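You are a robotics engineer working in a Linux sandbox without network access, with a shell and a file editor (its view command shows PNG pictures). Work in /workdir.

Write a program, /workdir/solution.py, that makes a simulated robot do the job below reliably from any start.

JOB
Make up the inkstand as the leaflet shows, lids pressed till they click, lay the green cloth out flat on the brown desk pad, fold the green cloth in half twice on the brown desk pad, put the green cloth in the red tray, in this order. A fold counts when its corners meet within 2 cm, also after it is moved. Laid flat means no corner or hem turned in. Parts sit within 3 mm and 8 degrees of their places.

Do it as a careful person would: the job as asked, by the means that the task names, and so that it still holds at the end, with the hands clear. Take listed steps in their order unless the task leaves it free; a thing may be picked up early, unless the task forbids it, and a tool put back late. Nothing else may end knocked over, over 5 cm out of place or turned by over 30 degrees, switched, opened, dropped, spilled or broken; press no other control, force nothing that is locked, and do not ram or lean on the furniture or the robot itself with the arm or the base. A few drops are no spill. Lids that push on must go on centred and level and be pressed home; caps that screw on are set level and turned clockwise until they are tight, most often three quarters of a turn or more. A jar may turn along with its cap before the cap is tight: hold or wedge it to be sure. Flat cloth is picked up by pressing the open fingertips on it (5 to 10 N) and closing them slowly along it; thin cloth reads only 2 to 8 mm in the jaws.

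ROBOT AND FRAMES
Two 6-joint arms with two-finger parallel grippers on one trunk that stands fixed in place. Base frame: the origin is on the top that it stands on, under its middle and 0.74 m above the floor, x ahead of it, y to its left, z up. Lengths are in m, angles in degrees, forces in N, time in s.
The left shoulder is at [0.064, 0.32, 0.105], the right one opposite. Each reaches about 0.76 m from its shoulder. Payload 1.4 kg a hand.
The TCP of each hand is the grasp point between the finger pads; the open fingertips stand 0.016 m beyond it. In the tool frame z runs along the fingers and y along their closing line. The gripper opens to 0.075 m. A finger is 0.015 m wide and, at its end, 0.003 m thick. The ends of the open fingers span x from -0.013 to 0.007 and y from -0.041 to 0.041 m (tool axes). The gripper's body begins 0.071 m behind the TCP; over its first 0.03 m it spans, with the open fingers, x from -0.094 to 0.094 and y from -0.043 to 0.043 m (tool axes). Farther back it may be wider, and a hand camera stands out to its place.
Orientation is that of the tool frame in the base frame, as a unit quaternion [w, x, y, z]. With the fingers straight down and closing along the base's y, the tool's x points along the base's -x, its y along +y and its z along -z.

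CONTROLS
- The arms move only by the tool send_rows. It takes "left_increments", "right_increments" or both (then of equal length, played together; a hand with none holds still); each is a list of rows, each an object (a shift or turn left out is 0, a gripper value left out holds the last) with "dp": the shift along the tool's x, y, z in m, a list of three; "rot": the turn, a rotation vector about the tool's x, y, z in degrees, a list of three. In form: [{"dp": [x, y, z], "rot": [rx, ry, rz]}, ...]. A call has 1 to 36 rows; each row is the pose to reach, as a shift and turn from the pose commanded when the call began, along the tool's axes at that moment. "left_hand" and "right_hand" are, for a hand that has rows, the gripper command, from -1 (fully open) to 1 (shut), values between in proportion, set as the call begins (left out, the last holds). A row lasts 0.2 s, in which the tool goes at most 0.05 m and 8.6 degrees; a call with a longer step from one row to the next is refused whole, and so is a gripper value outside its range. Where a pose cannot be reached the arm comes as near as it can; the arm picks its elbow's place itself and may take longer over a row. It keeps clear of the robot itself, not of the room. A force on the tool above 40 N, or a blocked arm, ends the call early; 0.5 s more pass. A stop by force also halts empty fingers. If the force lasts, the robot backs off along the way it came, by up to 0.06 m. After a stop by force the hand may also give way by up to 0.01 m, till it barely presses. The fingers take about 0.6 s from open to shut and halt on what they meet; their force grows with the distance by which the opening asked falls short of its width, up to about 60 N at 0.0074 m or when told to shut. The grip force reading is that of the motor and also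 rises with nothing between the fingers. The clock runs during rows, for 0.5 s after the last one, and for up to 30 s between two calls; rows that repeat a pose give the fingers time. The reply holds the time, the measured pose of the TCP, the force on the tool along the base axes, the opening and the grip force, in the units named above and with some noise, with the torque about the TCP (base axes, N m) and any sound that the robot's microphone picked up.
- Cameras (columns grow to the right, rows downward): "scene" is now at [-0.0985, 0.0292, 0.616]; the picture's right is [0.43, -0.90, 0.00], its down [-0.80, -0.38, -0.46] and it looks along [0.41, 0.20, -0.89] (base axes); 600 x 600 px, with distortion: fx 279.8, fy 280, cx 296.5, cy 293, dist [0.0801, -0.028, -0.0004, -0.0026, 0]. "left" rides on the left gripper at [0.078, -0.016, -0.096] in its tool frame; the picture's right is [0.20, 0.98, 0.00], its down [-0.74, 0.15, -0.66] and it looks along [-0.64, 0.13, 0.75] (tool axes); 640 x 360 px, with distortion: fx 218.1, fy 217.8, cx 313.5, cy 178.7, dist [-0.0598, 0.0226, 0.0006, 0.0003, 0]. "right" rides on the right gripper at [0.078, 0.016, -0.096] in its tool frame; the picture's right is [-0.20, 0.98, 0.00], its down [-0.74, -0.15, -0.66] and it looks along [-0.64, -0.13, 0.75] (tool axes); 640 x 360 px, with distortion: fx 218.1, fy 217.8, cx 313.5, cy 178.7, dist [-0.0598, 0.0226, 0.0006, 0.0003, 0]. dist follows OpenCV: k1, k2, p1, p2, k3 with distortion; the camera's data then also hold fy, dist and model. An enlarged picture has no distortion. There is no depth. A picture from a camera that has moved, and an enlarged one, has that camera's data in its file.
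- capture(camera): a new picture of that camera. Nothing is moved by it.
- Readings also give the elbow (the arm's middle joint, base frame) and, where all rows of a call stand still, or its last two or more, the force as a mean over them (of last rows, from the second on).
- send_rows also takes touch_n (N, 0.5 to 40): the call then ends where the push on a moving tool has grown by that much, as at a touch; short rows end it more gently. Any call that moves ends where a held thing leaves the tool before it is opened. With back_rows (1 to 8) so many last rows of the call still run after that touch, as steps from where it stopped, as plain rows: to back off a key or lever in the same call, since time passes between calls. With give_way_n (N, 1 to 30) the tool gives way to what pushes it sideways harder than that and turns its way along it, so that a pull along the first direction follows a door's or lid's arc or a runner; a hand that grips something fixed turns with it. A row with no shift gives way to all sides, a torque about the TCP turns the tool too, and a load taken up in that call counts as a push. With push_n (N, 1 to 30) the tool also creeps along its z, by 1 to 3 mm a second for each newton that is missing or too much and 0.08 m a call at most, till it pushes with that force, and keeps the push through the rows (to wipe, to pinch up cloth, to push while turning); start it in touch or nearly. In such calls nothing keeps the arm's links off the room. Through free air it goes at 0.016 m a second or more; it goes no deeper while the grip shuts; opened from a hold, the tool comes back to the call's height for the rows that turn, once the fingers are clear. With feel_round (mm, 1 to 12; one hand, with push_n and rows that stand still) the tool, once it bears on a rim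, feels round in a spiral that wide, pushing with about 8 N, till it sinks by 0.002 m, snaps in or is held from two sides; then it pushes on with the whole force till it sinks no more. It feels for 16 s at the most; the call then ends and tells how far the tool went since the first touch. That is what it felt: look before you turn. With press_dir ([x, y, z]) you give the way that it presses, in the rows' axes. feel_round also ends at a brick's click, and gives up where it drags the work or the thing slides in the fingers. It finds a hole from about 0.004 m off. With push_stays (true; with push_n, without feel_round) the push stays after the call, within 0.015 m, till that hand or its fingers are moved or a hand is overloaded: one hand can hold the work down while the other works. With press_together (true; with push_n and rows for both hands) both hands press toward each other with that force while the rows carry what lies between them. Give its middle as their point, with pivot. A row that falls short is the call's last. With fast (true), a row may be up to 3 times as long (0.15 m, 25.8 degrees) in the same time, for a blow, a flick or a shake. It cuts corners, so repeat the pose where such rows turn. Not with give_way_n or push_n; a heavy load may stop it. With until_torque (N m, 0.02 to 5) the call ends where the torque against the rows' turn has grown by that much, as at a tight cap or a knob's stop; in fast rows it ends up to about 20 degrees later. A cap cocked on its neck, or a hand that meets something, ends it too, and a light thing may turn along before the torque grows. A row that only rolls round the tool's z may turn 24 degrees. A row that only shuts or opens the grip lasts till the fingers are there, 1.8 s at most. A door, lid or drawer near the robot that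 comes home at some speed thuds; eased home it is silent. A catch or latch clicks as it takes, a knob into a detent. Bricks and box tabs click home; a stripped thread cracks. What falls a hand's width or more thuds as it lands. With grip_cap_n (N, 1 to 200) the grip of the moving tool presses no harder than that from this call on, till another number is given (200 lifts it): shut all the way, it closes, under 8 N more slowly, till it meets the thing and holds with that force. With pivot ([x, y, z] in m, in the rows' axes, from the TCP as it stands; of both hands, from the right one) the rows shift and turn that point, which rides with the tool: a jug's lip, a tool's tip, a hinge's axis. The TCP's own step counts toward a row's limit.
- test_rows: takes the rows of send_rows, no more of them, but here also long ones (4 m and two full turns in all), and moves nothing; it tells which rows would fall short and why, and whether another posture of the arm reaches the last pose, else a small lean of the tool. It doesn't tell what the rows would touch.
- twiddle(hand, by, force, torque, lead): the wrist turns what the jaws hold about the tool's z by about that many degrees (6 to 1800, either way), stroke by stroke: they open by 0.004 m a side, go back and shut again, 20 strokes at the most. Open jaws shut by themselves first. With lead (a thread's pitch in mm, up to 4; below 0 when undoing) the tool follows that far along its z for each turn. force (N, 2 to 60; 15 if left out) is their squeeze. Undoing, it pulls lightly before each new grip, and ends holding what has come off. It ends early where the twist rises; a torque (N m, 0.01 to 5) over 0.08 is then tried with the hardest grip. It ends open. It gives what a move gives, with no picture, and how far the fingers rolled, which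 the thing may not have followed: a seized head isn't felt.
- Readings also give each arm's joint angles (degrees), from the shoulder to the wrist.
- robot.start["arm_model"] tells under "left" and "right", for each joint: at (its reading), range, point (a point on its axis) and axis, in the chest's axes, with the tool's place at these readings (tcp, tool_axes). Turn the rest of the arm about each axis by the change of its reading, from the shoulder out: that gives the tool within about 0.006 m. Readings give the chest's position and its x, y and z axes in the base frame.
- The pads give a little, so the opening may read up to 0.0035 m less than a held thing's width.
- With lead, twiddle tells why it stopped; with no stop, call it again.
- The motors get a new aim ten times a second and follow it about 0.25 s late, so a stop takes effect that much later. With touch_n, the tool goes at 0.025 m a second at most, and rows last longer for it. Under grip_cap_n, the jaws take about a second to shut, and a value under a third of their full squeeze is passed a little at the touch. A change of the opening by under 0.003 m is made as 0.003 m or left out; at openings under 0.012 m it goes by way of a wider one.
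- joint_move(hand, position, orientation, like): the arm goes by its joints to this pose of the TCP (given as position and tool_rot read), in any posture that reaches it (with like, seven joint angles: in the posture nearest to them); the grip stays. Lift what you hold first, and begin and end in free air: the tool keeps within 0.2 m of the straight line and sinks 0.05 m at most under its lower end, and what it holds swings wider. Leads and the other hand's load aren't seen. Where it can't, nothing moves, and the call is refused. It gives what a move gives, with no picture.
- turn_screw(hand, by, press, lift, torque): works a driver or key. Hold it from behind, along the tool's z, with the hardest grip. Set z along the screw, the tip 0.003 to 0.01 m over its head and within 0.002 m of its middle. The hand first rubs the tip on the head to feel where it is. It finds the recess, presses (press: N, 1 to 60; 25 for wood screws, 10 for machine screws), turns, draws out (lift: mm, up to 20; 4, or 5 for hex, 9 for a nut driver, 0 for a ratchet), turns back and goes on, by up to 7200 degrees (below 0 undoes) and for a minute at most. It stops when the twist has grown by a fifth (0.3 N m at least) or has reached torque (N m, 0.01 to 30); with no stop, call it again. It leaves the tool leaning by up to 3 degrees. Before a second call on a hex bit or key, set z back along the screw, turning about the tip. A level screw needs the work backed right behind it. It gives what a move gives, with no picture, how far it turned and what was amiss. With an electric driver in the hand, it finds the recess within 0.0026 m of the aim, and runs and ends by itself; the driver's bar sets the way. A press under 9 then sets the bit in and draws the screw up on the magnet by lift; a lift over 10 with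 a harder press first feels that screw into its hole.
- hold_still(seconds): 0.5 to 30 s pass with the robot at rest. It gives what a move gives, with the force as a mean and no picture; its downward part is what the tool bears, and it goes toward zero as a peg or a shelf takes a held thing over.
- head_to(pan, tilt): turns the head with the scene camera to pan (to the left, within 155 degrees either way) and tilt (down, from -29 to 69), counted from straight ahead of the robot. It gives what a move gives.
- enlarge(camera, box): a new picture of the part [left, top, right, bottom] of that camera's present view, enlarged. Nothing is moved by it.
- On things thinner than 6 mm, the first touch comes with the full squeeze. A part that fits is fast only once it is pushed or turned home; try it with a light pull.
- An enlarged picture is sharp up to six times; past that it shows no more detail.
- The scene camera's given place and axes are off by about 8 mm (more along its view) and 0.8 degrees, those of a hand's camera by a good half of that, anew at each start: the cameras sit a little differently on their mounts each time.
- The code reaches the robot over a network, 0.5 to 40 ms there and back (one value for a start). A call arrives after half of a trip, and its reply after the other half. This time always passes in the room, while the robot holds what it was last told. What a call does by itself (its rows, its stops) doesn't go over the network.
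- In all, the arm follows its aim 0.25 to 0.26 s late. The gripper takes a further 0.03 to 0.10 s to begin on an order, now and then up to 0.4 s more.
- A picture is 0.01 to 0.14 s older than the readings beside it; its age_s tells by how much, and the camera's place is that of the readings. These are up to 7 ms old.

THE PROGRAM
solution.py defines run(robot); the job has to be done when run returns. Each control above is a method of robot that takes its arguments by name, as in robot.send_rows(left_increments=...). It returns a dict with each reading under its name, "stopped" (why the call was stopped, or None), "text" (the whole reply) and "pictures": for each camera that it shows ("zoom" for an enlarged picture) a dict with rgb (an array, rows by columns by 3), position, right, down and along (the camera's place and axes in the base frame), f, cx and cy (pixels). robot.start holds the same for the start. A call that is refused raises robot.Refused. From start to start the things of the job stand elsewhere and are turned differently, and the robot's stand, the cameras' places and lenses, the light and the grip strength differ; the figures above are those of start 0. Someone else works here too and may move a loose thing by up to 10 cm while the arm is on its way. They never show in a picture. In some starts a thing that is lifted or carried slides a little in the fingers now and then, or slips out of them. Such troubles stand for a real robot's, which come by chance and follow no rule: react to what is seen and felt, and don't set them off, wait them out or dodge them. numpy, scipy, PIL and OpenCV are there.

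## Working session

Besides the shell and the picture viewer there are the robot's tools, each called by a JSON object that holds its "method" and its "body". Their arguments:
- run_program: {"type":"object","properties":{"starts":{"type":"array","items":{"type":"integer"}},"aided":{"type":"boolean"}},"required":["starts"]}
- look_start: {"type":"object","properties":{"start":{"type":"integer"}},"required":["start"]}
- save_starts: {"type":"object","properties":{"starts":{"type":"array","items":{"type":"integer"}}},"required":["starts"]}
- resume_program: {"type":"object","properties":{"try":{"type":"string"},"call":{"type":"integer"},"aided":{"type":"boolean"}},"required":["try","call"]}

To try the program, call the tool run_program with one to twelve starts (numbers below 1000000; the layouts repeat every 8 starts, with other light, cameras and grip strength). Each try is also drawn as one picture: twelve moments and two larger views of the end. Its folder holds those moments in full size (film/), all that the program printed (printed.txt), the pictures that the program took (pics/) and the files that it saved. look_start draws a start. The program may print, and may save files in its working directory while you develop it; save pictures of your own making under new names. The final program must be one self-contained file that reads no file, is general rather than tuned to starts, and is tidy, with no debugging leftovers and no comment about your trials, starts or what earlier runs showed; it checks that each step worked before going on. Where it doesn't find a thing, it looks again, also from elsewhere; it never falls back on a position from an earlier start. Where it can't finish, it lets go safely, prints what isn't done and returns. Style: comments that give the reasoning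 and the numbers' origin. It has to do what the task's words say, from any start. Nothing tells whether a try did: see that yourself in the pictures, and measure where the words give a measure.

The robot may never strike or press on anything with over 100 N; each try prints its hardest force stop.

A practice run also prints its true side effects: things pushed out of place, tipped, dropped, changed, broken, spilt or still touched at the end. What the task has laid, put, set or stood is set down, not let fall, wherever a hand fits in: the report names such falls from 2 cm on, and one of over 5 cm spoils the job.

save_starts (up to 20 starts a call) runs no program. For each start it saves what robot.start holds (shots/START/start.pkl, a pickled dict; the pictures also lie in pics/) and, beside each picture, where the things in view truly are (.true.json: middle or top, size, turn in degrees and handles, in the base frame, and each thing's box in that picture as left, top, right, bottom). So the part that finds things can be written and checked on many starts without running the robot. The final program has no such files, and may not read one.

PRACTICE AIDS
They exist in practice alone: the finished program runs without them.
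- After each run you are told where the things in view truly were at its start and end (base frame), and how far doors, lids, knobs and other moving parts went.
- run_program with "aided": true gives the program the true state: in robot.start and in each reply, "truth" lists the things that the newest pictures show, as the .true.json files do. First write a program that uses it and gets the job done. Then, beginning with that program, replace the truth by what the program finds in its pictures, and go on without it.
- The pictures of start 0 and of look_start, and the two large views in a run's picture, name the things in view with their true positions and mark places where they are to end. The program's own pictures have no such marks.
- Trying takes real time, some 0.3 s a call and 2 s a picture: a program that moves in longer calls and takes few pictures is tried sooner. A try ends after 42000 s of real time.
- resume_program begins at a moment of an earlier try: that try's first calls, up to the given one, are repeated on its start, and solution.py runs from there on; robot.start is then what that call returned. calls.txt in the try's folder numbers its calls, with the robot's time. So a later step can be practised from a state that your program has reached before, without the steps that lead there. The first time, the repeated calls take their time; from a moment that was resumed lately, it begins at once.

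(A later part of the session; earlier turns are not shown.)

```bash
cd /workdir && cat src/p_fold.py
```

```text
# ------------------------------------------- spreading, folding and stowing

HALF = CLOTH_SIDE / 2


def inspect(rig):
    step_aside(rig)
    return PATCH(rig, 'p')


def lane(rig):
    """The y along which the spread cloth keeps clear of the things on either side of the pad."""
    return rig.model['pad'][1] - 0.015


def pad_front(rig):
    return rig.model['pad'][0] + PAD_SIDE / 2


def take_far_edge(rig, width, y, jut):
    """Slide the cloth until its far edge juts over the desk's, and scoop up both ends of that edge.

    Cloth follows a pull but not a push, so no end is moved back. An overhang droops and then cannot
    be measured, so the last pull starts from a place seen, and is nearly straight.
    Returns the distance of the hands, and how far the cloth reaches out beside the right and the left one.
    """
    patch = inspect(rig)
    ends, pulls = patch.far_edge(width), 0
    if ends is None:
        raise Trouble('the cloth shows no straight edge')
    for first in (True, False, False, False, False):
        LOG('ends', ends.ravel())
        jutting = ends[:, 0] > rig.brink + (0.002 if pulls < 2 else -0.004)
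        if jutting.all():
            break
        way = heading(ends[1] - ends[0])
        spots = ends + np.outer([1, -1], toward(way)) * 0.022 + 0.05 * toward(way + 90)
        if first and abs(way - 90) > 8:
            x = max(rig.brink - 0.025, ends[:, 0].max())
        else:
            x, pulls = rig.brink + (0.012 if pulls else jut), pulls + 1
        ends[jutting, 0] = x
        slide(rig, dict(zip(rig.arms, spots)), ends.mean(0), [x, y if first else ends[:, 1].mean()], 90 - heading(ends[1] - ends[0]))
        patch = inspect(rig)
        ends = patch.far_corners()
    else:
        raise Trouble('the cloth does not slide')
    across = CLOTH_PLAN.xy[patch.mask & (np.abs(CLOTH_PLAN.xy[..., 0] - rig.brink + 0.008) < 0.003), 1]
    scoop(rig, {rig.right: across.min(), rig.left: across.max()})
    right, left = rig.right.spot, rig.left.spot
    return length(left - right), (right[1] - across.min(), across.max() - left[1])


def lead_of_edge(rig, span):
    """How far the scooped edge reaches out beyond the fingers."""
    middle = (rig.left.spot + rig.right.spot) / 2
    rim = PATCH(rig, 'held', z=middle[2]).rim - middle[:2]
    return np.clip(np.mean([rim[np.abs(rim[:, 1] - k * (span / 2 - 0.02)) < 0.008, 0].max() for k in (1, -1)]), 0, 0.03)


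def draw_in(rig, patch):
    """Pull cloth that hangs over the desk's edge back onto the pad; if it is spread, by its near side."""
    ends = patch.quadrangle()[[1, 0]]
    way = heading(ends[1] - ends[0])
    near = pad_front(rig) + 0.004 - CLOTH_SIDE
    if patch.area > 0.6 * CLOTH_SIDE ** 2 and ends[:, 0].max() > near + 0.008:
        spots = ends + np.outer([0.025, -0.04], toward(way)) + 0.06 * toward(way - 90)
        spots = dict(zip(rig.arms, [patch.within(spot, 0.015) for spot in spots]))
        return slide(rig, spots, ends.mean(0), [near, lane(rig)], 90 - way)
    spots = [patch.within([rig.brink - 0.16, patch.middle[1] + side], 0.015) for side in (-0.11, 0.11)]
    spots = dict(zip(rig.arms, spots)) if spots[1][1] - spots[0][1] > 0.13 else {rig.right: patch.within(np.mean(spots, 0), 0.015)}
    slide(rig, spots, patch.middle, [patch.middle[0] - 0.07, lane(rig) - 0.02], 0)


def hanging_yaw(yaw):
    """The nearest yaw that both wrists can keep while the cloth hangs between them."""
    return np.clip(yaw, -30, 50)


def tauten(rig, place):
    """Lift the cloth and draw the hands apart until it pulls, or as far as a hem reaches; returns their distance.

    The pull is lost in the joints' friction, but the soft arms then trail by more than their usual 1.5 mm.
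    """
    left, right = rig.left, rig.right
    least = np.clip(length(left.spot - right.spot) - 0.01, 0.085, 0.24)
    turned = wrap(heading(left.spot - right.spot) - 90)
    carry(rig, {arm: [[*arm.spot[:2], 0.12, arm.yaw],
                      [*(place + [0, -MIRROR[arm.side] * least / 2, 0]), hanging_yaw(arm.yaw - turned)]]
                for arm in rig.arms}); f0 = []
    for span in np.arange(least + 0.005, CLOTH_SIDE - 0.02, 0.01):
        carry_between(rig, [(*place, span, 0)])
        check_hold(rig.arms)
        lag = sum(MIRROR[arm.side] * (arm.read[0] - arm.aim[0])[1] for arm in rig.arms); f0.append(round(lag * 1000, 1))
        if lag > 0.004:
            break
    if not rig.rehearsing: LOG('   tauten %.3f -> %.3f' % (least, span), f0)
    return max(least, span - 0.012)


def stances_on_hem(rig, patch, tried, turn):
    """Stances for the two hands on the ends of the likeliest hem, the farther one first.

    A hem that is turned from y by about this angle is preferred, and so is one that was not tried before.
    """
    stances, options = functools.lru_cache(None)(stances_on), []
    for doubt, i, j in patch.hems():
        if sum(option[0] < doubt for option in options) >= 12:
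            break
        if patch.area > HEAP:  # what was held last lies near, and may be twisted
            doubt += np.interp(patch.rim[[i, j], 0], [rig.brink - 0.25, rig.brink - 0.19], [1, 0]).sum()
        for one, other, flipped in (((i, 1), (j, -1), 0), ((j, -1), (i, 1), 0.5)):
            turned = wrap(heading(patch.rim[one[0]] - patch.rim[other[0]]) - 90)
            if abs(turned) > 110:
                continue
            for left, right in itertools.product(stances(rig.left, patch, *one), stances(rig.right, patch, *other)):
                again = sum(max(length(left.spot - a), length(right.spot - b)) < 0.025 for a, b in tried)
                twist = max(abs(each.yaw - turned - hanging_yaw(each.yaw - turned)) for each in (left, right))
                options.append((doubt + flipped + 2 * again + (left.cost + right.cost) / 2 + (twist / 70) ** 2
                                + ((abs(turned) - turn) / (40 if turn or patch.area < HEAP else 100)) ** 2
                                + (max(0, 1 - left.shut.apart(right.shut)) / 2) ** 2
                                + (max(0, 0.12 - length(left.ridge - right.ridge)) / 0.035) ** 2, left, right))
    for c, left, right in sorted(options, key=lambda option: option[0])[:12]:
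        tried.append((left.spot, right.spot))
        both = (left, right) if left.spot[0] > right.spot[0] + 0.1 else (right, left)
        LOG('option', left.spot.round(3), right.spot.round(3), '%.1f %.1f %.1f = %.1f' % (left.cost, right.cost, left.shut.apart(right.shut), c))
        if rig.can_do(lambda: pull_open(rig, *both)):
            return both
    raise Trouble('the hands cannot get at the cloth')


def make_room(rig, first, second):
    """Lean the hand that has pinched away from where the other will, and draw it back no more than it must."""
    nearest = min(second.open, second.shut, key=first.shut.apart)
    for back in np.arange(0, 0.1, 0.015):
        move = at(back * unit(first.ridge - second.ridge), back / 3)
        with contextlib.suppress(Trouble):
            wish = (first.arm.spot + move, down(first.yaw, first.pitch))
            if length(compromise({first.arm: wish}, beside=nearest)[0]) < 45:
                break
    else:
        raise Trouble('the hands are in each other\'s way')
    shift(rig, {first.arm: move}, beside=nearest)


def pull_open(rig, first, second):
    """Pinch both ends of a hem, hang the cloth over the desk's edge and drag it in, which smooths its far half."""
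    pinch(first)
    make_room(rig, first, second)
    pinch(second)
    y = lane(rig) - 0.015
    span = tauten(rig, np.array([rig.brink - 0.06, y, 0.32]))
    way = [(0.035, 0.28), (0.04, 0.12), (-0.04, 0.04), (-0.20, 0.04), (-0.24, 0.08), (-0.285, 0.02)]
    carry_between(rig, [(rig.brink + x, y, z, span, 0) for x, z in way])
    let_go(rig, rig.arms)


def hang_out(rig, width):
    """Lift the cloth by its far corners until the near ones fall open, and lay it down outward.

    The hem must trail as it lands, or it tucks under; so the cloth is laid too far out, to be drawn in next.
    """
    y, near, far = lane(rig), FOOT['left'][0] + 0.14, rig.brink + 0.05  # no nearer can the left hand be held that high
    span, _ = take_far_edge(rig, width, y, 0.016)
    carry_between(rig, [(x, y, z, span, 0) for x, z in [(rig.brink - 0.02, 0.15), (near + 0.1, 0.325), (near, 0.325)]])
    rig.robot.hold_still(seconds=1.5); SEE(rig, 'hang', HB - [0.15, 0, 0])
    way = [(near, 0.295), (near + 0.08, 0.262), (far - 0.025, 0.045), (far, 0.008)]
    carry_between(rig, [(x, y, z, span, 0) for x, z in way], step=0.015)
    check_hold(rig.arms)
    slip_out(rig, rig.arms)


def lies_flat(rig):
    """Whether the cloth lies flat. The left shoulder hides one corner from the head, so the right hand looks there."""
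    rig.right.go(*rig.right.lean([0.24, lane(rig) + 0.02, 0.10], 110))
    second = rig.right.look(); SAVE('second', second.rgb)
    step_aside(rig)
    patch = Patch(rig, second=second); SHOWP(patch, 'flat')
    LOG('creased', patch.creased.sum())
    return is_oblong(patch, CLOTH_SIDE, CLOTH_SIDE, 0.011)


def is_oblong(patch, along_x, along_y, slack):
    """Whether the outline has four straight sides of these lengths that run out into its corners."""
    q = patch.quadrangle()
    off = length(q - np.roll(q, -1, 0)) - [along_y, along_x] * 2
    blunt, ragged = cdist(q, patch.rim).min(1), patch.off_sides(q).min(0).max()
    LOG('oblong off', (off * 1000).round(), 'blunt', (blunt * 1000).round(), 'ragged %.0f' % (ragged * 1000), 'skew %.1f' % wrap(heading(q[0] + q[3] - q[1] - q[2]) - heading(q[2] + q[3] - q[0] - q[1]) - 90), q.mean(0))
    return max(np.ptp(off) / 1.7, abs(off.mean()), blunt.max(), ragged) < slack


def spread_out(rig):
    """Work on the cloth, whatever its state, until it lies flat on the pad."""
    tried, hung = [], 0
    for _ in range(28):
        try:
            patch = inspect(rig); MARK(rig, 'spread%d' % _calls[0])
            edge = patch.far_edge(CLOTH_SIDE, 0.08) if patch.area > 0.6 * CLOTH_SIDE ** 2 else None
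            width = 0 if edge is None else length(edge[1] - edge[0])
            if patch.middle[1] < rig.model['pad'][1] - PAD_SIDE / 2 + 0.03:
                fetch_back(rig, patch)
            elif (patch.rim[:, 0] > rig.brink - 0.003).sum() * STRIDE > (0.06 if width else 0.02):
                draw_in(rig, patch)
            elif patch.area > 0.9 * CLOTH_SIDE ** 2 and lies_flat(rig):
                if patch.far_corners()[:, 0].mean() < pad_front(rig) + 0.015:
                    return
                draw_in(rig, patch)
            elif width and hung < (2 if width > CLOTH_SIDE - 0.008 else 1):
                hung += 1
                hang_out(rig, width)
            elif patch.area < HEAP and patch.middle[0] < rig.brink - 0.2:  # too near for the left hand
                slide(rig, {rig.right: patch.middle}, patch.middle, [rig.brink - 0.14, lane(rig) - 0.02], 0)
            else:
                # A strip that is turned in along one side stays so until the cloth is hung by a side.
                turn, hung = 90 if hung else 0, 0
                both = stances_on_hem(rig, patch, tried, turn); SHOWP(patch, 'q', [s.spot for s in both])
                pull_open(rig, *both)
        except MISHAPS as trouble:
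            LOG('TROUBLE', trouble, WHERE(trouble))
            put_down(rig)
    raise Trouble('the cloth does not come to lie flat')


def fetch_back(rig, patch):
    """Lift the cloth from where it lies beside the pad, as in the tray, and lower it onto the pad."""
    outer = patch.within(patch.middle, 0.6 * patch.depth.max())
    pinch(min((Stance(rig.right, outer - GATHER / 2 * toward(way), way, pitch, 0, 0)
               for way in (0, 90) for pitch in range(-16, 50, 8)), key=lambda each: each.cost))
    shift(rig, {rig.right: 0.27 * UP}, 0.025)
    put_down(rig)


def fold_once(rig):
    """Fold the flat cloth in half.

    Hung over the desk's edge and dragged in, its free half comes to lie smooth; the held edge is then
    brought out again to where the free one is seen, so the fingers let go just as they took hold.
    """
    y, front = lane(rig), pad_front(rig) - 0.01
    span, beside = take_far_edge(rig, CLOTH_SIDE, y, 0.016)
    lead = lead_of_edge(rig, span); LOG('lead', lead, span, beside)
    way = [(0, 0.05), (-0.03, 0.20), (0.012, 0.31), (0.04, 0.295), (0.03, 0.25)]
    carry_between(rig, [(rig.brink + x, y, z, span, 0) for x, z in way])
    carry_between(rig, [(front - back, y, z, span, 0) for back, z in [(0.058, 0.25), (0.135, 0.16), (0.13, 0.05)]], step=0.015)
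    check_hold(rig.arms)
    ends = PATCH(rig, 'half').far_edge(CLOTH_SIDE, 0.025)
    LOG('half', None if ends is None else ends.ravel())
    if ends is None:
        raise Trouble('the lower half does not lie smooth')
    turned = heading(ends[1] - ends[0]) - 90
    aside = (beside[0] - beside[1]) / 2
    carry_between(rig, [(*placed([-0.045 - lead, aside, 0.02], [*ends.mean(0), turned]), span + 0.003, turned)], step=0.01)
    ends = PATCH(rig, 'again').onto_far_edge(ends); LOG('again', ends.ravel())  # the lower half creeps along with the upper
    turned = heading(ends[1] - ends[0]) - 90
    way = [(-0.02, 0.015), (0.004, 0.008)]  # the held edge recedes by 4 mm as it falls
    carry_between(rig, [(*placed([x - lead, aside, z], [*ends.mean(0), turned]), span + 0.003, turned) for x, z in way], step=0.01)
    rig.look(); CLOTH('down')
    slip_out(rig, rig.arms)
    patch = inspect(rig)
    if not is_oblong(patch, HALF, CLOTH_SIDE, 0.015):
        raise Trouble('the corners of the first fold do not meet')
    return patch


def turn_round(rig, patch, reach, angle, goal):
    """Give the folded cloth a quarter turn, the hands pressing on two spots that lie at reach from its middle."""
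    q = patch.quadrangle()
    middle, turned = q.mean(0), heading(q[0] + q[3] - q[1] - q[2]) - 90
    spots = placed(at(np.outer([-1, 1], reach), 0), [*middle, turned])[:, :2]
    slide(rig, dict(zip(rig.arms, spots)), middle, goal, angle - turned)


def fold_again(rig):
    """Fold the doubled cloth, whose open side is on the right, by turning its far half over onto the near one.

    Its layers would shift if it hung free, so the near half stays down; it is only dragged out to where
    the left hand can reach it.
    """
    y = lane(rig) - 0.075
    span, beside = take_far_edge(rig, HALF, y, 0.02)
    lead = lead_of_edge(rig, span); LOG('lead', lead, span, beside)
    carry_between(rig, [(rig.brink + 0.01, y, 0.05, span, 0, 0), (rig.brink + 0.04, y, 0.11, span, 0, 0.15)], step=0.012)
    x, y = Patch(rig).near_corners().mean(0); CLOTH('dragged')
    arch = [(0.15, 0.10, 0.45), (0.085, 0.06, 0.8)]
    carry_between(rig, [(x + out, y, z, span, 0, flip) for out, z, flip in arch], step=0.012)
    check_hold(rig.arms)
    ends = PATCH(rig, 'half').near_corners(); LOG('near', ends.ravel())
    turned = heading(ends[1] - ends[0]) - 90 - 3  # the left hand leans, so its end lands 7 mm farther on
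    goal = placed([lead + 0.002, beside[0] + span / 2, 0], [*ends[0], turned])[:2]
    arch = [(0.025, 0.025, 1), (0, 0.009, 1)]
    carry_between(rig, [(*(goal + out * toward(turned)), z, span, turned, flip) for out, z, flip in arch], step=0.012)
    rig.look(); CLOTH('down')
    slip_out(rig, rig.arms)
    patch = inspect(rig); SPREAD('fold2')
    if not is_oblong(patch, HALF, HALF, 0.014):
        raise Trouble('the corners of the second fold do not meet')
    return patch


def stow(rig):
    """Carry the folded cloth to the tray by an open side, so that its corners stay clamped together."""
    y = lane(rig) - 0.05
    span, _ = take_far_edge(rig, HALF, y, 0.024)
    carry_between(rig, [(rig.brink - 0.04, y, 0.19, span, 0)])
    tray = find_tray(rig)
    for _ in range(3):  # the tray may have been moved meanwhile
        carry_between(rig, [(*placed([-0.085, 0, 0.19], tray), span, tray[2])])
        before, tray = tray, find_tray(rig); SAVE('tray', rig.look().rgb)
        if length(tray[:2] - before[:2]) < 0.02:
            break
    way = [(-0.085, 0.145), (-0.03, 0.11), (0.05, 0.03), (0.075, 0.016)]
    carry_between(rig, [(*placed([x, 0, z], before), span, before[2]) for x, z in way], step=0.015)
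    check_hold(rig.arms)
    slip_out(rig, rig.arms)
    step_aside(rig)
    patch = PATCH(rig, 'end', z=0.012); SPREAD('end')
    inside = np.abs((patch.rim - before[:2]) @ rot('z', before[2])[:2, :2]).max() < 0.125
    if not (is_oblong(patch, HALF, HALF, 0.018) and inside):
        raise Trouble('the cloth does not lie folded in the tray')


# ---------------------------------------------------------------- the job

def do_job(rig, steps):
    """Do the steps in their order, and keep in steps those that are still to do."""
    calibrate(rig); LOG('pad', rig.model['pad']); MARK(rig, 'cal')
    Inkstand(rig).make_up()
    cloth_steps = steps[1:]
    rig.brink = find_brink(rig); LOG('pad', rig.model['pad'], rig.brink); MARK(rig, 'ink')
    for tries_left in range(4, -1, -1):
        try:
            steps[:] = cloth_steps
            find_tray(rig)
            spread_out(rig); MARK(rig, 'flat%d' % tries_left)
            steps.pop(0)
            turn_round(rig, fold_once(rig), [0, 0.11], -90, [rig.brink - 0.19, lane(rig) - 0.03]); MARK(rig, 'turned%d' % tries_left)
            turn_round(rig, fold_again(rig), [0.044, 0.044], 90, [rig.brink - 0.13, lane(rig) - 0.04]); MARK(rig, 'square%d' % tries_left)
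            steps.pop(0)
            stow(rig)
            steps.pop(0)
            return
        except MISHAPS as trouble:
            LOG('TROUBLE', trouble, WHERE(trouble))
            if not tries_left:
                raise
            put_down(rig)


def main(robot):
    rig = Rig(Spy(robot))
    steps = ['make up the inkstand', 'lay the cloth out flat', 'fold the cloth twice', 'put the cloth in the tray']
    try:
        do_job(rig, steps)
    except MISHAPS as trouble:
        print('Not done: %s (%s).' % (', '.join(steps), trouble))
        put_down(rig) if rig.brink else withdraw(rig, rig.arms)
```

```bash
cd /workdir && cat src/c_rig.py
```

```text
# ------------------------------------------------------------------- arms

FULL_OPENING = 0.076  # m of opening for a gripper command of -1; the jaws stop at 0.075
TIP = 0.016           # the fingertips stand this far beyond the TCP
TOE, HEEL = 0.006, -0.008  # the flat end of a finger along the tool's x, felt by pressing it down aslant
# Each start has its own errors. The arm: six joint offsets and the sag of three joints (degrees)
# and a shift of the whole (m). A camera: turn (degrees) and shift (m) on its mount, and its lens.
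ARM_SD = [1.2, 1.0, 1.0, 3.0, 3.0, 3.0, 0.7, 1.2, 1.2, 0.012, 0.012, 0.006]
HAND_CAMERA_SD = [0.5] * 3 + [0.006] * 3 + [0.006] * 3
HEAD_CAMERA_SD = [0.9] * 3 + [0.010] * 3 + [0.006] * 3
PLAY_SD = [0.08, 0.08, 0.08, 0.2, 0.2, 0.2]  # degrees; backlash, different after every move
TIPS = np.array([0.004, 0.0, TIP])  # the point between the very ends of the fingers
BACK = -0.025  # the hands stay ahead of this x; behind the arms stands the leaflet
POLE = np.r_[[[0, 0, 0.02, 0.055]], chain([0, 0, 0.06, 0.036], [-0.16, 0, 0.58, 0.036], 16)]  # bears the head
FOOT_PLATE = np.concatenate([chain([x, 0.205, 0, 0.012], [x, 0.395, 0, 0.012], 12) for x in (0.035, 0.06, 0.082)])  # the left arm's


def over(tips, R):
    """The pose that puts the fingertips at this point."""
    return np.asarray(tips, float) - R @ TIPS, R


def between(a, b, share):
    return a[0] + (b[0] - a[0]) * share, a[1] @ turn(turn_of(a[1].T @ b[1]) * share)


def rows_for(a, b, step):
    """Rows needed between two poses; 7 degrees a row stay under the limit of 8.6."""
    return max(1, int(np.ceil(max(length(b[0] - a[0]) / step, length(turn_of(a[1].T @ b[1])) / 7))))


def true_joints(q, errors):
    """Joint angles as they truly are, from those read. A joint sags as its load reaches out."""
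    upper, fore, hand = np.radians([q[1], q[1] + q[2] - ELBOW_STRAIGHT, q[1] + q[2] + q[3]])
    hand_out = np.sin(hand) * np.sin(np.radians(q[4]))
    fore_out = np.sin(fore) - 1 + 0.3 * hand_out
    sag = errors[6:9] * [np.sin(upper) - 0.3 + 0.7 * fore_out, fore_out, hand_out]
    return q + errors[:6] + np.r_[0, sag, 0, 0]


class Posture:
    """An arm in some pose, and its room to each limit: 1 or more is comfortable, at 0 it is met.

    The robot keeps clear of itself by its readings, so that part is judged by them too.
    """

    def __init__(self, arm, pose, opening=None):
        self.pose, read = pose, arm.as_read(pose)
        shape = hand_balls(arm.side, arm.opening if opening is None else opening)
        hand, links, (upper, fore) = carried(shape, pose), link_balls(arm.side, *pose), link_balls(arm.side, *read)
        self.balls = np.concatenate([hand, *links])
        self.as_read = np.r_[carried(shape, read), upper, fore]
        q, short = inverse(arm.side, *read), length(arm.truly(read)[0] - pose[0])
        joints = np.r_[np.minimum(q - RANGES[:, 0], RANGES[:, 1] - q), q[2] - ELBOW_STRAIGHT - 10 - 1000 * short]
        bulky, laden = hand[hand[:, 3] > 0.015], np.r_[hand, links[1], carried(arm.load, pose)]
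        desk, leaflet = (bulky[:, 2] - bulky[:, 3]).min(), (hand[:, 0] - hand[:, 3]).min() - BACK
        things = min([gap(laden, balls) for balls in arm.rig.obstacles.values()] + [desk, leaflet])
        self.room = np.r_[joints / 8, gap(self.as_read[:len(shape)], np.r_[upper, POLE]) / 0.015, things / 0.01]

    def apart(self, other):
        """Room to the other arm; the balls may fall short of its true shape by 10 mm."""
        return min(gap(self.balls, other.balls) / 0.018, gap(self.as_read, other.as_read) / 0.022)


class Arm:
    """One arm. All poses that go in and out are true ones; only aim and read are the motors'."""

    def __init__(self, rig, side):
        self.rig, self.side = rig, side
        start = rig.robot.start
        self.take_readings(start)
        self.aim, self.opening = self.read, self.width
        self.load = np.zeros((0, 4))  # balls that fill what it holds, in the tool's axes
        self.yaw, self.tilt = 0.0, (0, 0, 0)  # how it last stood on the cloth
        self.inner = 0  # the side, along the tool's y, of the finger that lies under scooped cloth
        model, camera = start['arm_model'][side], View(start['pictures'][side])
        R = Rotation.from_matrix(np.array(model['tool_axes']).T).as_matrix()
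        self.mount = (R.T @ (camera.p - self.read[0]), R.T @ camera.R)
        self.lens = camera.moved(*self.mount)  # the whole picture, in the tool's axes
        self.unknowns = [side + ' arm', side + ' camera']
        rig.model.add(self.unknowns[0], 0.0, ARM_SD)
        rig.model.add(self.unknowns[1], 0.0, HAND_CAMERA_SD)

    def take_readings(self, reply):
        w, x, y, z = reply[self.side + '_tool_rot']
        self.read = (np.array(reply[self.side + '_position'], float), Rotation.from_quat([x, y, z, w]).as_matrix())
        self.width, self.squeeze = reply[self.side + '_width'], reply[self.side + '_finger_force']
        self.force = np.array(reply[self.side + '_ft_force'], float)

    def truly(self, pose):
        errors = self.rig.model[self.unknowns[0]]
        p, R = forward(self.side, true_joints(inverse(self.side, *pose), errors))
        return p + errors[9:], R

    def as_read(self, pose):
        errors = self.rig.model[self.unknowns[0]]
        wanted = inverse(self.side, pose[0] - errors[9:], pose[1])
        q = wanted
        for _ in range(3):
            q = q + wanted - true_joints(q, errors)
        return forward(self.side, q)

    @property
    def pose(self):
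        return self.truly(self.read)

    @property
    def goal(self):
        return self.truly(self.aim)

    @property
    def tips(self):
        p, R = self.pose
        return p + R @ TIPS

    @property
    def spot(self):
        p, R = self.goal
        return p + sole(R)

    @property
    def other(self):
        return self.rig.right if self is self.rig.left else self.rig.left

    def outward(self, point):
        return heading(np.asarray(point)[:2] - FOOT[self.side][:2])

    @property
    def posture(self):
        return Posture(self, self.goal)

    def ease(self, pose, other=None, opening=None):
        posture = Posture(self, pose, opening)
        return min(posture.room.min(), posture.apart(other) if other else np.inf)

    def lean(self, tips, yaw, pitch=0):
        """The pose for the fingertips at this point that leans in or out no more than it must."""
        out = self.outward(tips)
        wanted = down(np.clip(wrap(yaw - out), -105, 105), pitch)
        tried = []
        for tilt in sorted(range(-60, 101, 3), key=abs):
            pose = over(tips, rot('z', out) @ rot('y', -tilt) @ wanted)
            tried.append((self.ease(pose), pose))
            if tried[-1][0] >= 1:
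                break
        return max(tried, key=lambda option: option[0])[1]

    def raised(self, pose, rise):
        """A pose this much higher. The wrist cannot keep the fingers down up there, so they may lean out."""
        tips, out = pose[0] + pose[1] @ TIPS + rise * UP, self.outward(pose[0])
        for tilt in range(0, 60, 2):
            high = over(tips, rot('z', out) @ rot('y', -tilt) @ rot('z', -out) @ pose[1])
            if inverse(self.side, *self.as_read(high))[3] < RANGES[3, 1] - 4:
                break
        return high

    def line(self, p, R=None, step=0.03, start=None):
        start = start or self.goal
        end = (np.asarray(p, float), start[1] if R is None else R)
        n = rows_for(start, end, step)
        return [between(start, end, k / n) for k in range(1, n + 1)]

    def sweep(self, p, R, step=0.035, start=None):
        """Poses on the way along which all joints turn evenly, so that none meets its limit."""
        a, b = (inverse(self.side, *self.as_read(pose)) for pose in (start or self.goal, (np.asarray(p, float), R)))
        n = 2
        while True:
            poses = [forward(self.side, a + (b - a) * k / n) for k in range(n + 1)]
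            worst = max(max(length(u[0] - v[0]) / step, length(turn_of(u[1].T @ v[1])) / 7)
                        for u, v in zip(poses, poses[1:]))
            if worst <= 1:
                return [self.truly(pose) for pose in poses[1:]]
            n = max(n + 1, int(n * worst))

    def way(self, p, R, start=None):
        """A clear way through free air: one sweep, or else two by the shortest of many detours."""
        ends, other = [start or self.goal, (np.asarray(p, float), R)], self.other.posture
        a, b = (inverse(self.side, *self.as_read(pose)) for pose in ends)
        least = min(1.0, *(self.ease(pose, other) for pose in ends)) - 0.15
        lowest = min((p + R @ TIPS)[2] for p, R in ends) - 0.015

        def clear(q):
            pose = self.truly(forward(self.side, q))
            return (pose[0] + pose[1] @ TIPS)[2] > lowest and self.ease(pose, other) > least

        def open_between(a, b):
            return all(map(clear, np.linspace(a, b, 2 + int(np.abs(b - a).max() / 2.5))))

        if open_between(a, b):
            return self.sweep(*ends[1], start=ends[0])
        rng = np.random.default_rng(0)
        detours = a + (b - a) * rng.random((600, 6)) + rng.normal(size=(600, 6)) * np.linspace(5, 45, 600)[:, None]
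        for q in sorted(detours, key=lambda q: length(q - a) + length(q - b)):
            if (RANGES[:, 0] < q).all() and (q < RANGES[:, 1]).all() and open_between(q, a) and open_between(q, b):
                first = self.sweep(*self.truly(forward(self.side, q)), start=ends[0])
                return first + self.sweep(*ends[1], start=first[-1])
        raise Trouble('the %s arm finds no clear way' % self.side)

    def go(self, p, R, **options):
        return self.follow(self.way(p, R), **options)

    def follow(self, poses, opening=None, **options):
        return self.rig.play({self: poses}, {} if opening is None else {self: opening}, **options)

    def move(self, p, R=None, step=0.03, **options):
        return self.follow(self.line(p, R, step), **options)

    def swing(self, p, R, **options):
        return self.follow(self.sweep(p, R), **options)

    def grip(self, opening, rows=3, **options):
        return self.follow([self.goal] * rows, opening, rest=0, **options)

    def camera(self, view, x):
        """The view as it truly is, given x: the errors of arm and camera and the joints' play."""
        p, R = forward(self.side, true_joints(view.joints, x[:12]) + x[21:27])
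        p = p + x[9:12]
        seen = view.moved(p + R @ (self.mount[0] + x[15:18]), R @ turn(x[12:15]) @ self.mount[1], x[18:21])
        seen.tool = (p, R)
        return seen

    def from_tool(self, view, x=None):
        """The view in the tool's axes."""
        x = self.rig.model[self.unknowns[1]] if x is None else x
        return view.moved(self.mount[0] + x[3:6], turn(x[:3]) @ self.mount[1], x[6:9])

    def look(self, points=None, border=10):
        """A picture from the hand; with points (in the tool's axes), enlarged around them."""
        view = self.rig.shoot(self.side, self.from_tool(self.lens), points, border)
        return self.adopt(view)

    def adopt(self, view):
        R = view.R @ self.mount[1].T
        view.joints, view.width = inverse(self.side, view.p - R @ self.mount[0], R), self.width
        return self.camera(view, np.r_[self.rig.model.belief(self.unknowns)[0], np.zeros(6)])

    def fingers_in(self, view, grow=0.002):
        """An image that is 1 where the gripper hides the view (hulls measured in its pictures)."""
        mask, local = np.zeros(view.rgb.shape[:2], np.float32), self.from_tool(view)
        finger = np.array([[0.007, 0, 0.017], [0.007, 0.004, 0.017], [0.0, 0, 0.017], [0.009, 0.008, -0.006],
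                           [0.009, 0.027, -0.052], [0.009, 0, -0.052], [-0.035, 0, -0.045], [-0.08, 0, -0.07],
                           [-0.03, 0.03, -0.08], [-0.015, 0, -0.012]])
        hulls = [(finger + [0, view.width / 2, 0]) * [1, s, 1] for s in (-1, 1)]
        hulls.append(np.array([[x, y, z] for y in (-0.07, 0.07) for x, z in ((-0.095, -0.066), (0.0, -0.11))]))
        for hull in hulls:
            corners = cv2.convexHull(np.round(np.clip(local.project(hull), -9999, 9999)).astype(np.int32))
            cv2.fillConvexPoly(mask, corners, 1.0)
            cv2.polylines(mask, [corners], True, 1.0, 1 + int(2 * grow * view.f[0] / 0.12))
        return mask


class Rig:
    """The robot, with a model of the errors of its arms and cameras that it fits as it looks."""

    def __init__(self, robot):
        self.robot, self.model, self.obstacles, self.clicked = robot, Estimate(), {}, False
        self.pad_colours, self.brink, self.rehearsing = {}, None, False
        self.model.add('head camera', 0.0, HEAD_CAMERA_SD)
        self.left, self.right = Arm(self, 'left'), Arm(self, 'right')
        self.arms = (self.right, self.left)
        self.head = View(robot.start['pictures']['scene'])

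    def play(self, paths, openings=None, rest=2, free=True, **options):
        """Move the arms along their lists of poses, together.

        rest rows let the lagging arms arrive. free says that the move ends touching nothing.
        """
        n = max(len(path) for path in paths.values()) + rest
        paths = {arm: [arm.as_read(pose) for pose in path] for arm, path in paths.items()}
        paths = {arm: path + path[-1:] * (n - len(path)) for arm, path in paths.items()}
        for arm, opening in (openings or {}).items():
            arm.opening = opening
            options[arm.side + '_hand'] = float(np.clip(1 - 2 * opening / FULL_OPENING, -1, 1))
        if self.rehearsing:
            for arm, path in paths.items():
                arm.aim, arm.read, arm.width, arm.squeeze = path[-1], path[-1], max(arm.opening, NIP), 5.0
            return
        done = 0
        while done < n:
            # A call takes 36 rows, and a turn is told without ambiguity up to half a circle.
            count = 1
            while done + count < n and count < 36 and all(
                    length(turn_of(arm.aim[1].T @ path[done + count][1])) < 165 for arm, path in paths.items()):
                count += 1
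            rows = {arm.side + '_increments': [{'dp': (arm.aim[1].T @ (p - arm.aim[0])).tolist(),
                                                'rot': turn_of(arm.aim[1].T @ R).tolist()}
                                               for p, R in path[done:done + count]] for arm, path in paths.items()}
            try:
                reply = self.robot.send_rows(**rows, **options)
            except self.robot.Refused as refusal:
                raise Trouble(str(refusal)) from refusal
            done += count
            short = np.array(re.findall(r'short by ([\d.]+) m and ([\d.]+) deg', reply['text']) or [[9, 9]], float)
            reply['cut'] = bool(reply['stopped']) or ('out of reach' in reply['text'] and (short > [0.004, 6]).any())
            self.clicked |= any(sound in line for line in reply['text'].splitlines() if line.startswith('heard')
                                for sound in ('snap', 'click'))
            for arm in (self.left, self.right):
                arm.take_readings(reply)
            for arm, path in paths.items():
                arm.aim = path[done - 1]
                # Stops and pushes shift the commanded pose unseen; at rest it is the pose read.
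                astray = length(arm.aim[0] - arm.read[0]) > 0.002 or length(turn_of(arm.aim[1].T @ arm.read[1])) > 0.8
                if reply['cut'] or 'push_n' in options or (free and rest and done == n and astray):
                    arm.aim = arm.read
            if reply['cut']:
                raise Trouble(reply['stopped'] or 'a pose was out of reach')

    def can_do(self, action):
        """Whether the arms have room for all moves of an action, which is only thought through."""
        states, self.rehearsing = [dict(vars(arm)) for arm in self.arms], True
        try:
            action()
            return True
        except Trouble:
            return False
        finally:
            self.rehearsing = False
            for arm, state in zip(self.arms, states):
                vars(arm).update(state)

    def travel(self, stations, step=0.025, **options):
        """Take the arms through their lists of poses, reaching each station at the same moment."""
        paths = {arm: [arm.goal] for arm in stations}
        for poses in zip(*stations.values()):
            n = max(rows_for(path[-1], pose, step) for path, pose in zip(paths.values(), poses))
            for path, pose in zip(paths.values(), poses):
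                path += [between(path[-1], pose, k / n) for k in range(1, n + 1)]
        both = [list(map(Posture, self.arms, poses))
                for poses in zip(*(paths.get(arm, itertools.repeat(arm.goal)) for arm in self.arms))]
        room = [right.apart(left) for right, left in both]
        if min(room) < min(0.15, room[0] - 0.1):
            raise Trouble('the arms would meet')
        if self.rehearsing and (min(room) < 0.45 or min(each.room.min() for pair in both for each in pair) < 0.2):
            raise Trouble('the arms would have too little room to spare')
        return self.play({arm: path[1:] for arm, path in paths.items()}, **options)

    def shoot(self, camera, whole, points, border):
        if points is None:
            return View(self.robot.capture(camera=camera)['pictures'][camera])
        uv = whole.project(points).reshape(-1, 2)
        low, high = np.clip(uv.min(0) - border, 0, whole.size), np.clip(uv.max(0) + border, 0, whole.size)
        half = whole.size / 2 * max(((high - low) / whole.size).max(), 1 / 6)  # sharp up to six times
        middle = np.clip((low + high) / 2, half, whole.size - half)
        box = np.round(np.r_[middle - half, middle + half]).astype(int).tolist()
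        return View(self.robot.enlarge(camera=camera, box=box)['pictures']['zoom'])

    def turn_head(self, pan, tilt):
        self.robot.head_to(pan=pan, tilt=tilt)
        self.head = self.shoot('scene', self.head, None, 0)

    def head_camera(self, view, x):
        p, R = view.given
        return view.moved(p + R @ x[3:6], R @ turn(x[:3]), x[6:9])

    def look(self, points=None, border=6):
        """A picture from the head; with points, enlarged around them."""
        return self.adopt(self.shoot('scene', self.adopt(self.head), points, border))

    def adopt(self, view):
        view.given = (view.p, view.R)
        return self.head_camera(view, self.model['head camera'])




def push(arm, poses, force, opening=None, **options):
    return arm.follow(poses, opening, rest=0, push_n=force, press_dir=(arm.aim[1].T @ -UP).tolist(), **options)


def press(arm, force, rows=4):
    """Creep down until the hand bears with this force; it goes on pressing afterwards."""
    for _ in range(6):
        before = arm.tips[2]
        push(arm, [arm.goal] * rows, force)
        if before - arm.tips[2] < 0.0015:
            return
```

```bash
cd /workdir && cat src/dbg.py && cat tools/b.sh tools/sum.sh tools/ed.py && ls src tools && cat src/exp_soft.txt
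```

```text
# ---- development only
import time, pickle, os, sys
from PIL import Image
np.set_printoptions(precision=4, suppress=True, linewidth=220, legacy='1.25')
CAP = [2000]; _n = [0]; _log = open('log.txt', 'a'); _T0 = time.time(); _calls = [0]; _t = [0.0]; TRUTH = {}
def LOG(*a):
    print('[%d %.0fs]' % (_calls[0], _t[0]), *a, file=_log, flush=True)
def SAVE(name, im):
    _n[0] += 1
    Image.fromarray(np.clip(im, 0, 255).astype(np.uint8)).save('d%03d_%s.jpg' % (_n[0], name.split(' ')[0]), quality=88)
    return _n[0]
def DRAW(v, Es, sc=1):
    im = cv2.resize(np.clip(v.rgb if hasattr(v, 'rgb') else v, 0, 255).astype(np.uint8), None, fx=sc, fy=sc, interpolation=cv2.INTER_CUBIC)
    for E, col in zip(Es, [(0, 255, 0), (255, 0, 255), (0, 255, 255), (0, 0, 255)] * 9):
        for q in np.asarray(E).reshape(-1, 2):
            cv2.circle(im, tuple(int(round(t)) for t in np.clip((q + 0.5) * sc - 0.5, -9, 9999)), 1, col, -1)
    return im
def DEBUG_FIT(name, fit):
    uv = fit.outline(fit.x)[:, 0]
    im = DRAW(fit.view, [uv[fit.found], uv[~fit.found]])
    im[cv2.Canny((fit.hidden * 255).astype(np.uint8), 50, 100) > 0] = (0, 0, 255)
    k = SAVE(name, im)
    LOG('fit', k, name, 'n', fit.count, 'share %.2f surprise %.1f rms %.2f' % (fit.share, fit.surprise, fit.misfit(fit.x).std() if fit.count else 0))
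class Spy:
    def __init__(s, robot):
        s._r = robot; s.start = robot.start; s.Refused = robot.Refused; s.note(robot.start)
    def note(s, r):
        T = r.get('truth') or []
        if isinstance(T, dict): T = T.get('things', [])
        for n in set(t['name'] for t in T): TRUTH[n] = [t for t in T if t['name'] == n]
    def __getattr__(s, k):
        def f(**kw):
            if _t[0] > CAP[0]: raise SystemError('time cap')
            r = getattr(s._r, k)(**kw); _calls[0] += 1; _t[0] = r.get('t', _t[0]); s.note(r)
            if k not in ('capture', 'enlarge'):
                extra = [l for l in r['text'].split('\n') if not l.startswith(('left_', 'right_', 'chest', 'head', 't:', 'left joints allow', 'right joints allow', 'stops so far'))]
                if extra: LOG('   >>', k, extra)
                if any('would meet' in l or 'leant' in l for l in extra): LOG('   POSES', [r[a + b] for a in ('left', 'right') for b in ('_position', '_tool_rot', '_width')])
            return r
        return f
def CLOTH(tag=''):
    for t in TRUTH.get('green cloth', []):
        LOG('CLOTH', tag, t.get('own_corners'), t.get('lies_open'), t.get('top_z'), {k: t[k] for k in t if k not in ('name', 'centre', 'corners', 'top_z', 'own_corners', 'lies_open', 'box')})
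def MARK(rig, tag, **extra):
    m = rig.model
    pickle.dump(dict(model=(m.slots, m.x, m.prior, m.sd, m.cov), arms=[(a.aim, a.opening, a.mount, a.lens.__dict__) for a in (rig.left, rig.right)], head=rig.head.__dict__, start=rig.robot.start, calls=_calls[0], extra=extra, state=[{k: getattr(a, k) for k in ('yaw', 'tilt', 'inner') if hasattr(a, k)} for a in (rig.left, rig.right)], more={k: {n: b for n, b in v.items() if isinstance(n, str)} | {'%s %s' % (n.name, n.slot): b for n, b in v.items() if not isinstance(n, str) and 'ink' not in extra} if k == 'obstacles' else v for k, v in rig.__dict__.items() if k not in ('robot', 'model', 'left', 'right', 'head', 'arms')}), open('mark_%s.pkl' % tag, 'wb'))
    LOG('MARK', tag)
def RESUME(robot, path, call=0):
    d = pickle.load(open(path, 'rb')); robot = Spy(robot); robot.start = d['start']; rig = Rig(robot); m = rig.model
    m.slots, m.x, m.prior, m.sd, m.cov = d['model']; rig.head.__dict__ = d['head']; _calls[0] = call or d['calls']
    r = robot.hold_still(seconds=0.5)
    for a, s in zip((rig.left, rig.right), d['arms']):
        a.aim, a.opening, a.mount, a.lens.__dict__ = s; a.take_readings(r)
    for a, s in zip((rig.left, rig.right), d.get('state', ())): a.__dict__.update(s)
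    rig.__dict__.update(d.get('more', {}))
    return rig, d['extra']
PADBOX = at(np.array([[0, 0], [0.45, 0], [0.45, 0.42], [0.1, 0.42]]), 0.0)
def SHOT(rig, tag, z=0.0):
    v = rig.look(np.r_[PADBOX, at(np.array([[0.25, 0.15]]), z)]); SAVE(tag, v.rgb); CLOTH(tag); return v
def CORNERS():
    return np.array(TRUTH['green cloth'][0]['own_corners'])
def TEST(arm, poses):
    rows = [{'dp': (arm.aim[1].T @ (p - arm.aim[0])).tolist(), 'rot': turn_of(arm.aim[1].T @ R).tolist()} for p, R in map(arm.as_read, poses)]
    return arm.rig.robot._r.test_rows(**{arm.side + '_increments': rows})['text']
def PATCH(rig, tag, marks=(), z=0.002):
    P = Patch(rig, z); SHOWP(P, tag, marks); return P
def SHOWP(P, tag, marks=()):
    im = CLOTH_PLAN.picture(P.view, 0.002)[0]
    pts = [CLOTH_PLAN.pixel(P.rim[::3]), CLOTH_PLAN.pixel(CORNERS()) if TRUTH else []]
    im = DRAW(im * (170 / np.percentile(im[..., 0], 70)), pts)
    for q in pts[1]: cv2.circle(im, tuple(int(t) for t in q), 4, (255, 0, 255), 1)
    for m in marks: cv2.circle(im, tuple(int(t) for t in CLOTH_PLAN.pixel(np.asarray(m))), 6, (0, 255, 255), 2)
    k = SAVE(tag, im[::-1, ::-1][30:480, 70:620]); CLOTH('%d %s area %.2f' % (k, tag, P.area / CLOTH_SIDE ** 2))
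    pickle.dump((P.rim, P.view.__dict__, CORNERS() if TRUTH else None), open('patch%03d.pkl' % k, 'wb')) if 0 else None
HB = np.array([[0.38, 0.38, 0], [0.38, -0.05, 0.32], [0.38, 0.38, 0.32], [0.38, -0.05, 0.]])
def SEE(rig, tag, B=None):
    v = rig.look(HB if B is None else B); CLOTH(tag); SAVE(tag, DRAW(v, [[], v.project(CORNERS())] if TRUTH else [])[80:520]); return v
def NEAR(rig, tag, p, r=0.05):
    v = rig.look(np.asarray(p) + r * AROUND, 0); SAVE(tag, cv2.resize(v.rgb, (300, 300), interpolation=cv2.INTER_AREA) * 1.2); return v
def HAND(arm, tag):
    v = arm.look(TIPS + 0.04 * AROUND, 0); SAVE(tag, cv2.resize(v.rgb[:, 140:500], (300, 300), interpolation=cv2.INTER_AREA) * 1.2); return v
def HANDS(rig):
    return np.vstack([cv2.resize(arm.look(TIPS + [0, arm.inner * arm.width / 2, -0.01] + 0.035 * AROUND, 0).rgb[:, 140:500], (300, 300), interpolation=cv2.INTER_AREA) * 1.2 for arm in rig.arms])
TURN = [float(os.environ.get('TURN', 35))]
def WHERE(e):
    import traceback; return [f.name for f in traceback.extract_tb(e.__traceback__)][1:]
TN = {'inkwell': 'inkwell', 'lid': 'inkwell lid', 'socket': 'pen socket', 'shaker': 'sand shaker', 'pen': 'desk pen'}
def ERR(part, where):
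    c = placed([0, 0, part.height / 2], where); ts = TRUTH.get(TN[part.kind])
    if not ts: return ''
    t = min(ts, key=lambda t: length(t['centre'] - c))
    return 'err %s tilt %s' % (((c - t['centre']) * 1000).round(1), t.get('tilt')) + (' yaw %.1f' % wrap(where[2] - t['yaw'], 90) if part.kind == 'inkwell' else '')
def TRUE(part, seat=False):
    ts = TRUTH.get(TN[part.kind])
    if not ts: return ''
    if not seat: return [(t['centre'], t.get('tilt')) for t in ts]
    b = TRUTH['inkstand base'][0]
    cs = [placed([k * part.slot, 0, part.home + part.height / 2], [*b['centre'][:2], b['yaw']]) for k in (1, -1)]
    t, c = min(((t, cs[0]) for t in ts), key=lambda u: length(u[0]['centre'] - u[1]))
    return 'off %s tilt %s' % (((t['centre'] - c) * 1000).round(), t.get('tilt'))
def SPREAD(tag):
    if not TRUTH: return
    c = CORNERS(); LOG('SPREAD', tag, '%.0f' % (1000 * cdist(c, c).max()), ((c - c.mean(0)) * 1000).round().astype(int).tolist(), c.mean(0).round(3), TRUTH['green cloth'][0].get('top_z'))
def run(robot):
    import traceback
    try: main(robot)
    except Exception as e: LOG('FAILED', repr(e), [(f.name, f.lineno) for f in traceback.extract_tb(e.__traceback__)][1:])
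def START():
    return int(os.getcwd().split('start')[-1]) if 'start' in os.getcwd() else 0
#!/bin/bash
cd /workdir/src; cat [a-y]_*.py dbg.py ${1:-exp.py} > ../solution.py; python3 -m py_compile ../solution.py
#!/bin/bash
cd /workdir/runs; for d in $1_start*; do echo "== ${d##*start} $(grep -c 'MARK spread' $d/log.txt) rounds; $(grep -E 'MARK (ink|flat[0-9])$' $d/log.txt | sed 's/MARK //' | tr '\n' ' ') $(tail -1 $d/log.txt | cut -d']' -f1)"; grep -E "TROUBLE|FAILED" $d/log.txt | sed "s/TROUBLE //; s/'//g; s/, play\]/]/; s/; the commanded pose is now the measured one//" | cut -c1-130 | head -${2:-12}; done
def sub(f,a,b,new):
    f='/workdir/src/'+f; s=open(f).read(); i=s.index(a); j=s.index(b,i+1) if b else len(s); open(f,'w').write(s[:i]+new+s[j:])
def rep(f,a,b):
    f='/workdir/src/'+f; s=open(f).read(); assert s.count(a)==1,(s.count(a),a); open(f,'w').write(s.replace(a,b))
src:
a_geo.py
b_see.py
c_rig.py
d_cal.py
dbg.py
exp.py
exp_cal.txt
exp_cloth.txt
exp_drape.txt
exp_f2.txt
exp_flat.txt
exp_flip.txt
exp_fold2.txt
exp_ink.txt
exp_knot.txt
exp_probe.txt
exp_release.txt
exp_scoop.txt
exp_sfold.txt
exp_soft.txt
exp_trial.txt
exp_wipe.txt
f_ink.py
g_ink.py
m_cloth.py
n_cloth.py
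old_n_cloth.txt
old_x_tmp.txt
p_fold.py

tools:
b.sh
ba.py
base_geo.py
basefits.pkl
c.py
common.py
d.sh
ds.py
dsl.py
ed.py
ends.py
fold1.py
fold2.py
folds.py
g.sh
grid.py
kin0.py
l.sh
last.sh
lib.py
mont.py
pinches.py
probe0.pkl
probe1.pkl
probe2.pkl
probe3.pkl
probe4.pkl
probe5.pkl
replay.py
rounds.py
rows.py
selffit.py
shape.py
sum.sh
t.py
tips.py
truecam.py
def W(rig, tag):
    if rig.rehearsing: return
    r = rig.robot.hold_still(seconds=0.5); LOG('W', tag, [(r[a + '_width'], r[a + '_finger_force']) for a in ('right', 'left')])
def pinch(stance):
    arm = stance.arm
    arm.yaw, arm.tilt, arm.inner, arm.opening = stance.yaw, (stance.pitch, 0, 0), stance.inner, GATHER
    set_down(arm.rig, {arm: (at(stance.spot, 0.08), stance.open.pose[1])}, 7)
    work_fingers(arm.rig, [arm], 0.012, stance.meet, 0.012)
    work_fingers(arm.rig, [arm], 0.002, 0, 0.012); W(arm.rig, 'shut')
    arm.move(arm.goal[0] + 0.015 * UP, step=0.004); W(arm.rig, 'raised')

def main(robot):
    rig, _ = RESUME(robot, '/workdir/runs/078_start26/mark_spread674.pkl')
    left, right = rig.left, rig.right
    for dl, dr in ((-90, 90), (180, 180)):
      try:
        patch = inspect(rig)
        def st(arm, p, d): return min((Stance(arm, patch.within(p, 0.009), d, pitch, 1, 0) for pitch in range(-32, 50, 8)), key=lambda s: s.cost)
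        pinch(st(right, [0.44, 0.06], dr)); pinch(st(left, [0.44, 0.30], dl))
        d = length(left.spot - right.spot); LOG('dist', d)
        place = np.array([rig.brink - 0.06, lane(rig) - 0.015, 0.32]); least = 0.085
        carry(rig, {arm: [[*arm.spot[:2], 0.12, arm.yaw], [*(place + [0, -MIRROR[arm.side] * least / 2, 0]), np.clip(arm.yaw, -30, 50)]] for arm in rig.arms})
        for span in np.arange(least, d + 0.06, 0.008):
            carry_between(rig, [(*place, span, 0)])
            LOG('T %.3f pull %.1f' % (span, (right.force[1] - left.force[1]) / 2), right.force[1], left.force[1], 'lag %.1f' % (1000 * sum(MIRROR[a.side] * (a.read[0] - a.aim[0])[1] for a in rig.arms)), right.squeeze, left.squeeze)
        SEE(rig, 'up')
        if min(left.squeeze, right.squeeze) > 1:
            way = [(0.035, 0.28), (0.04, 0.12), (-0.04, 0.04), (-0.20, 0.04), (-0.24, 0.08), (-0.285, 0.02)]
            carry_between(rig, [(rig.brink + x, place[1], z, span - 0.02, 0) for x, z in way])
            let_go(rig, rig.arms)
        else: raise Trouble('lost')
      except MISHAPS as trouble:
        LOG('TROUBLE', trouble, WHERE(trouble)); return
    inspect(rig)
```

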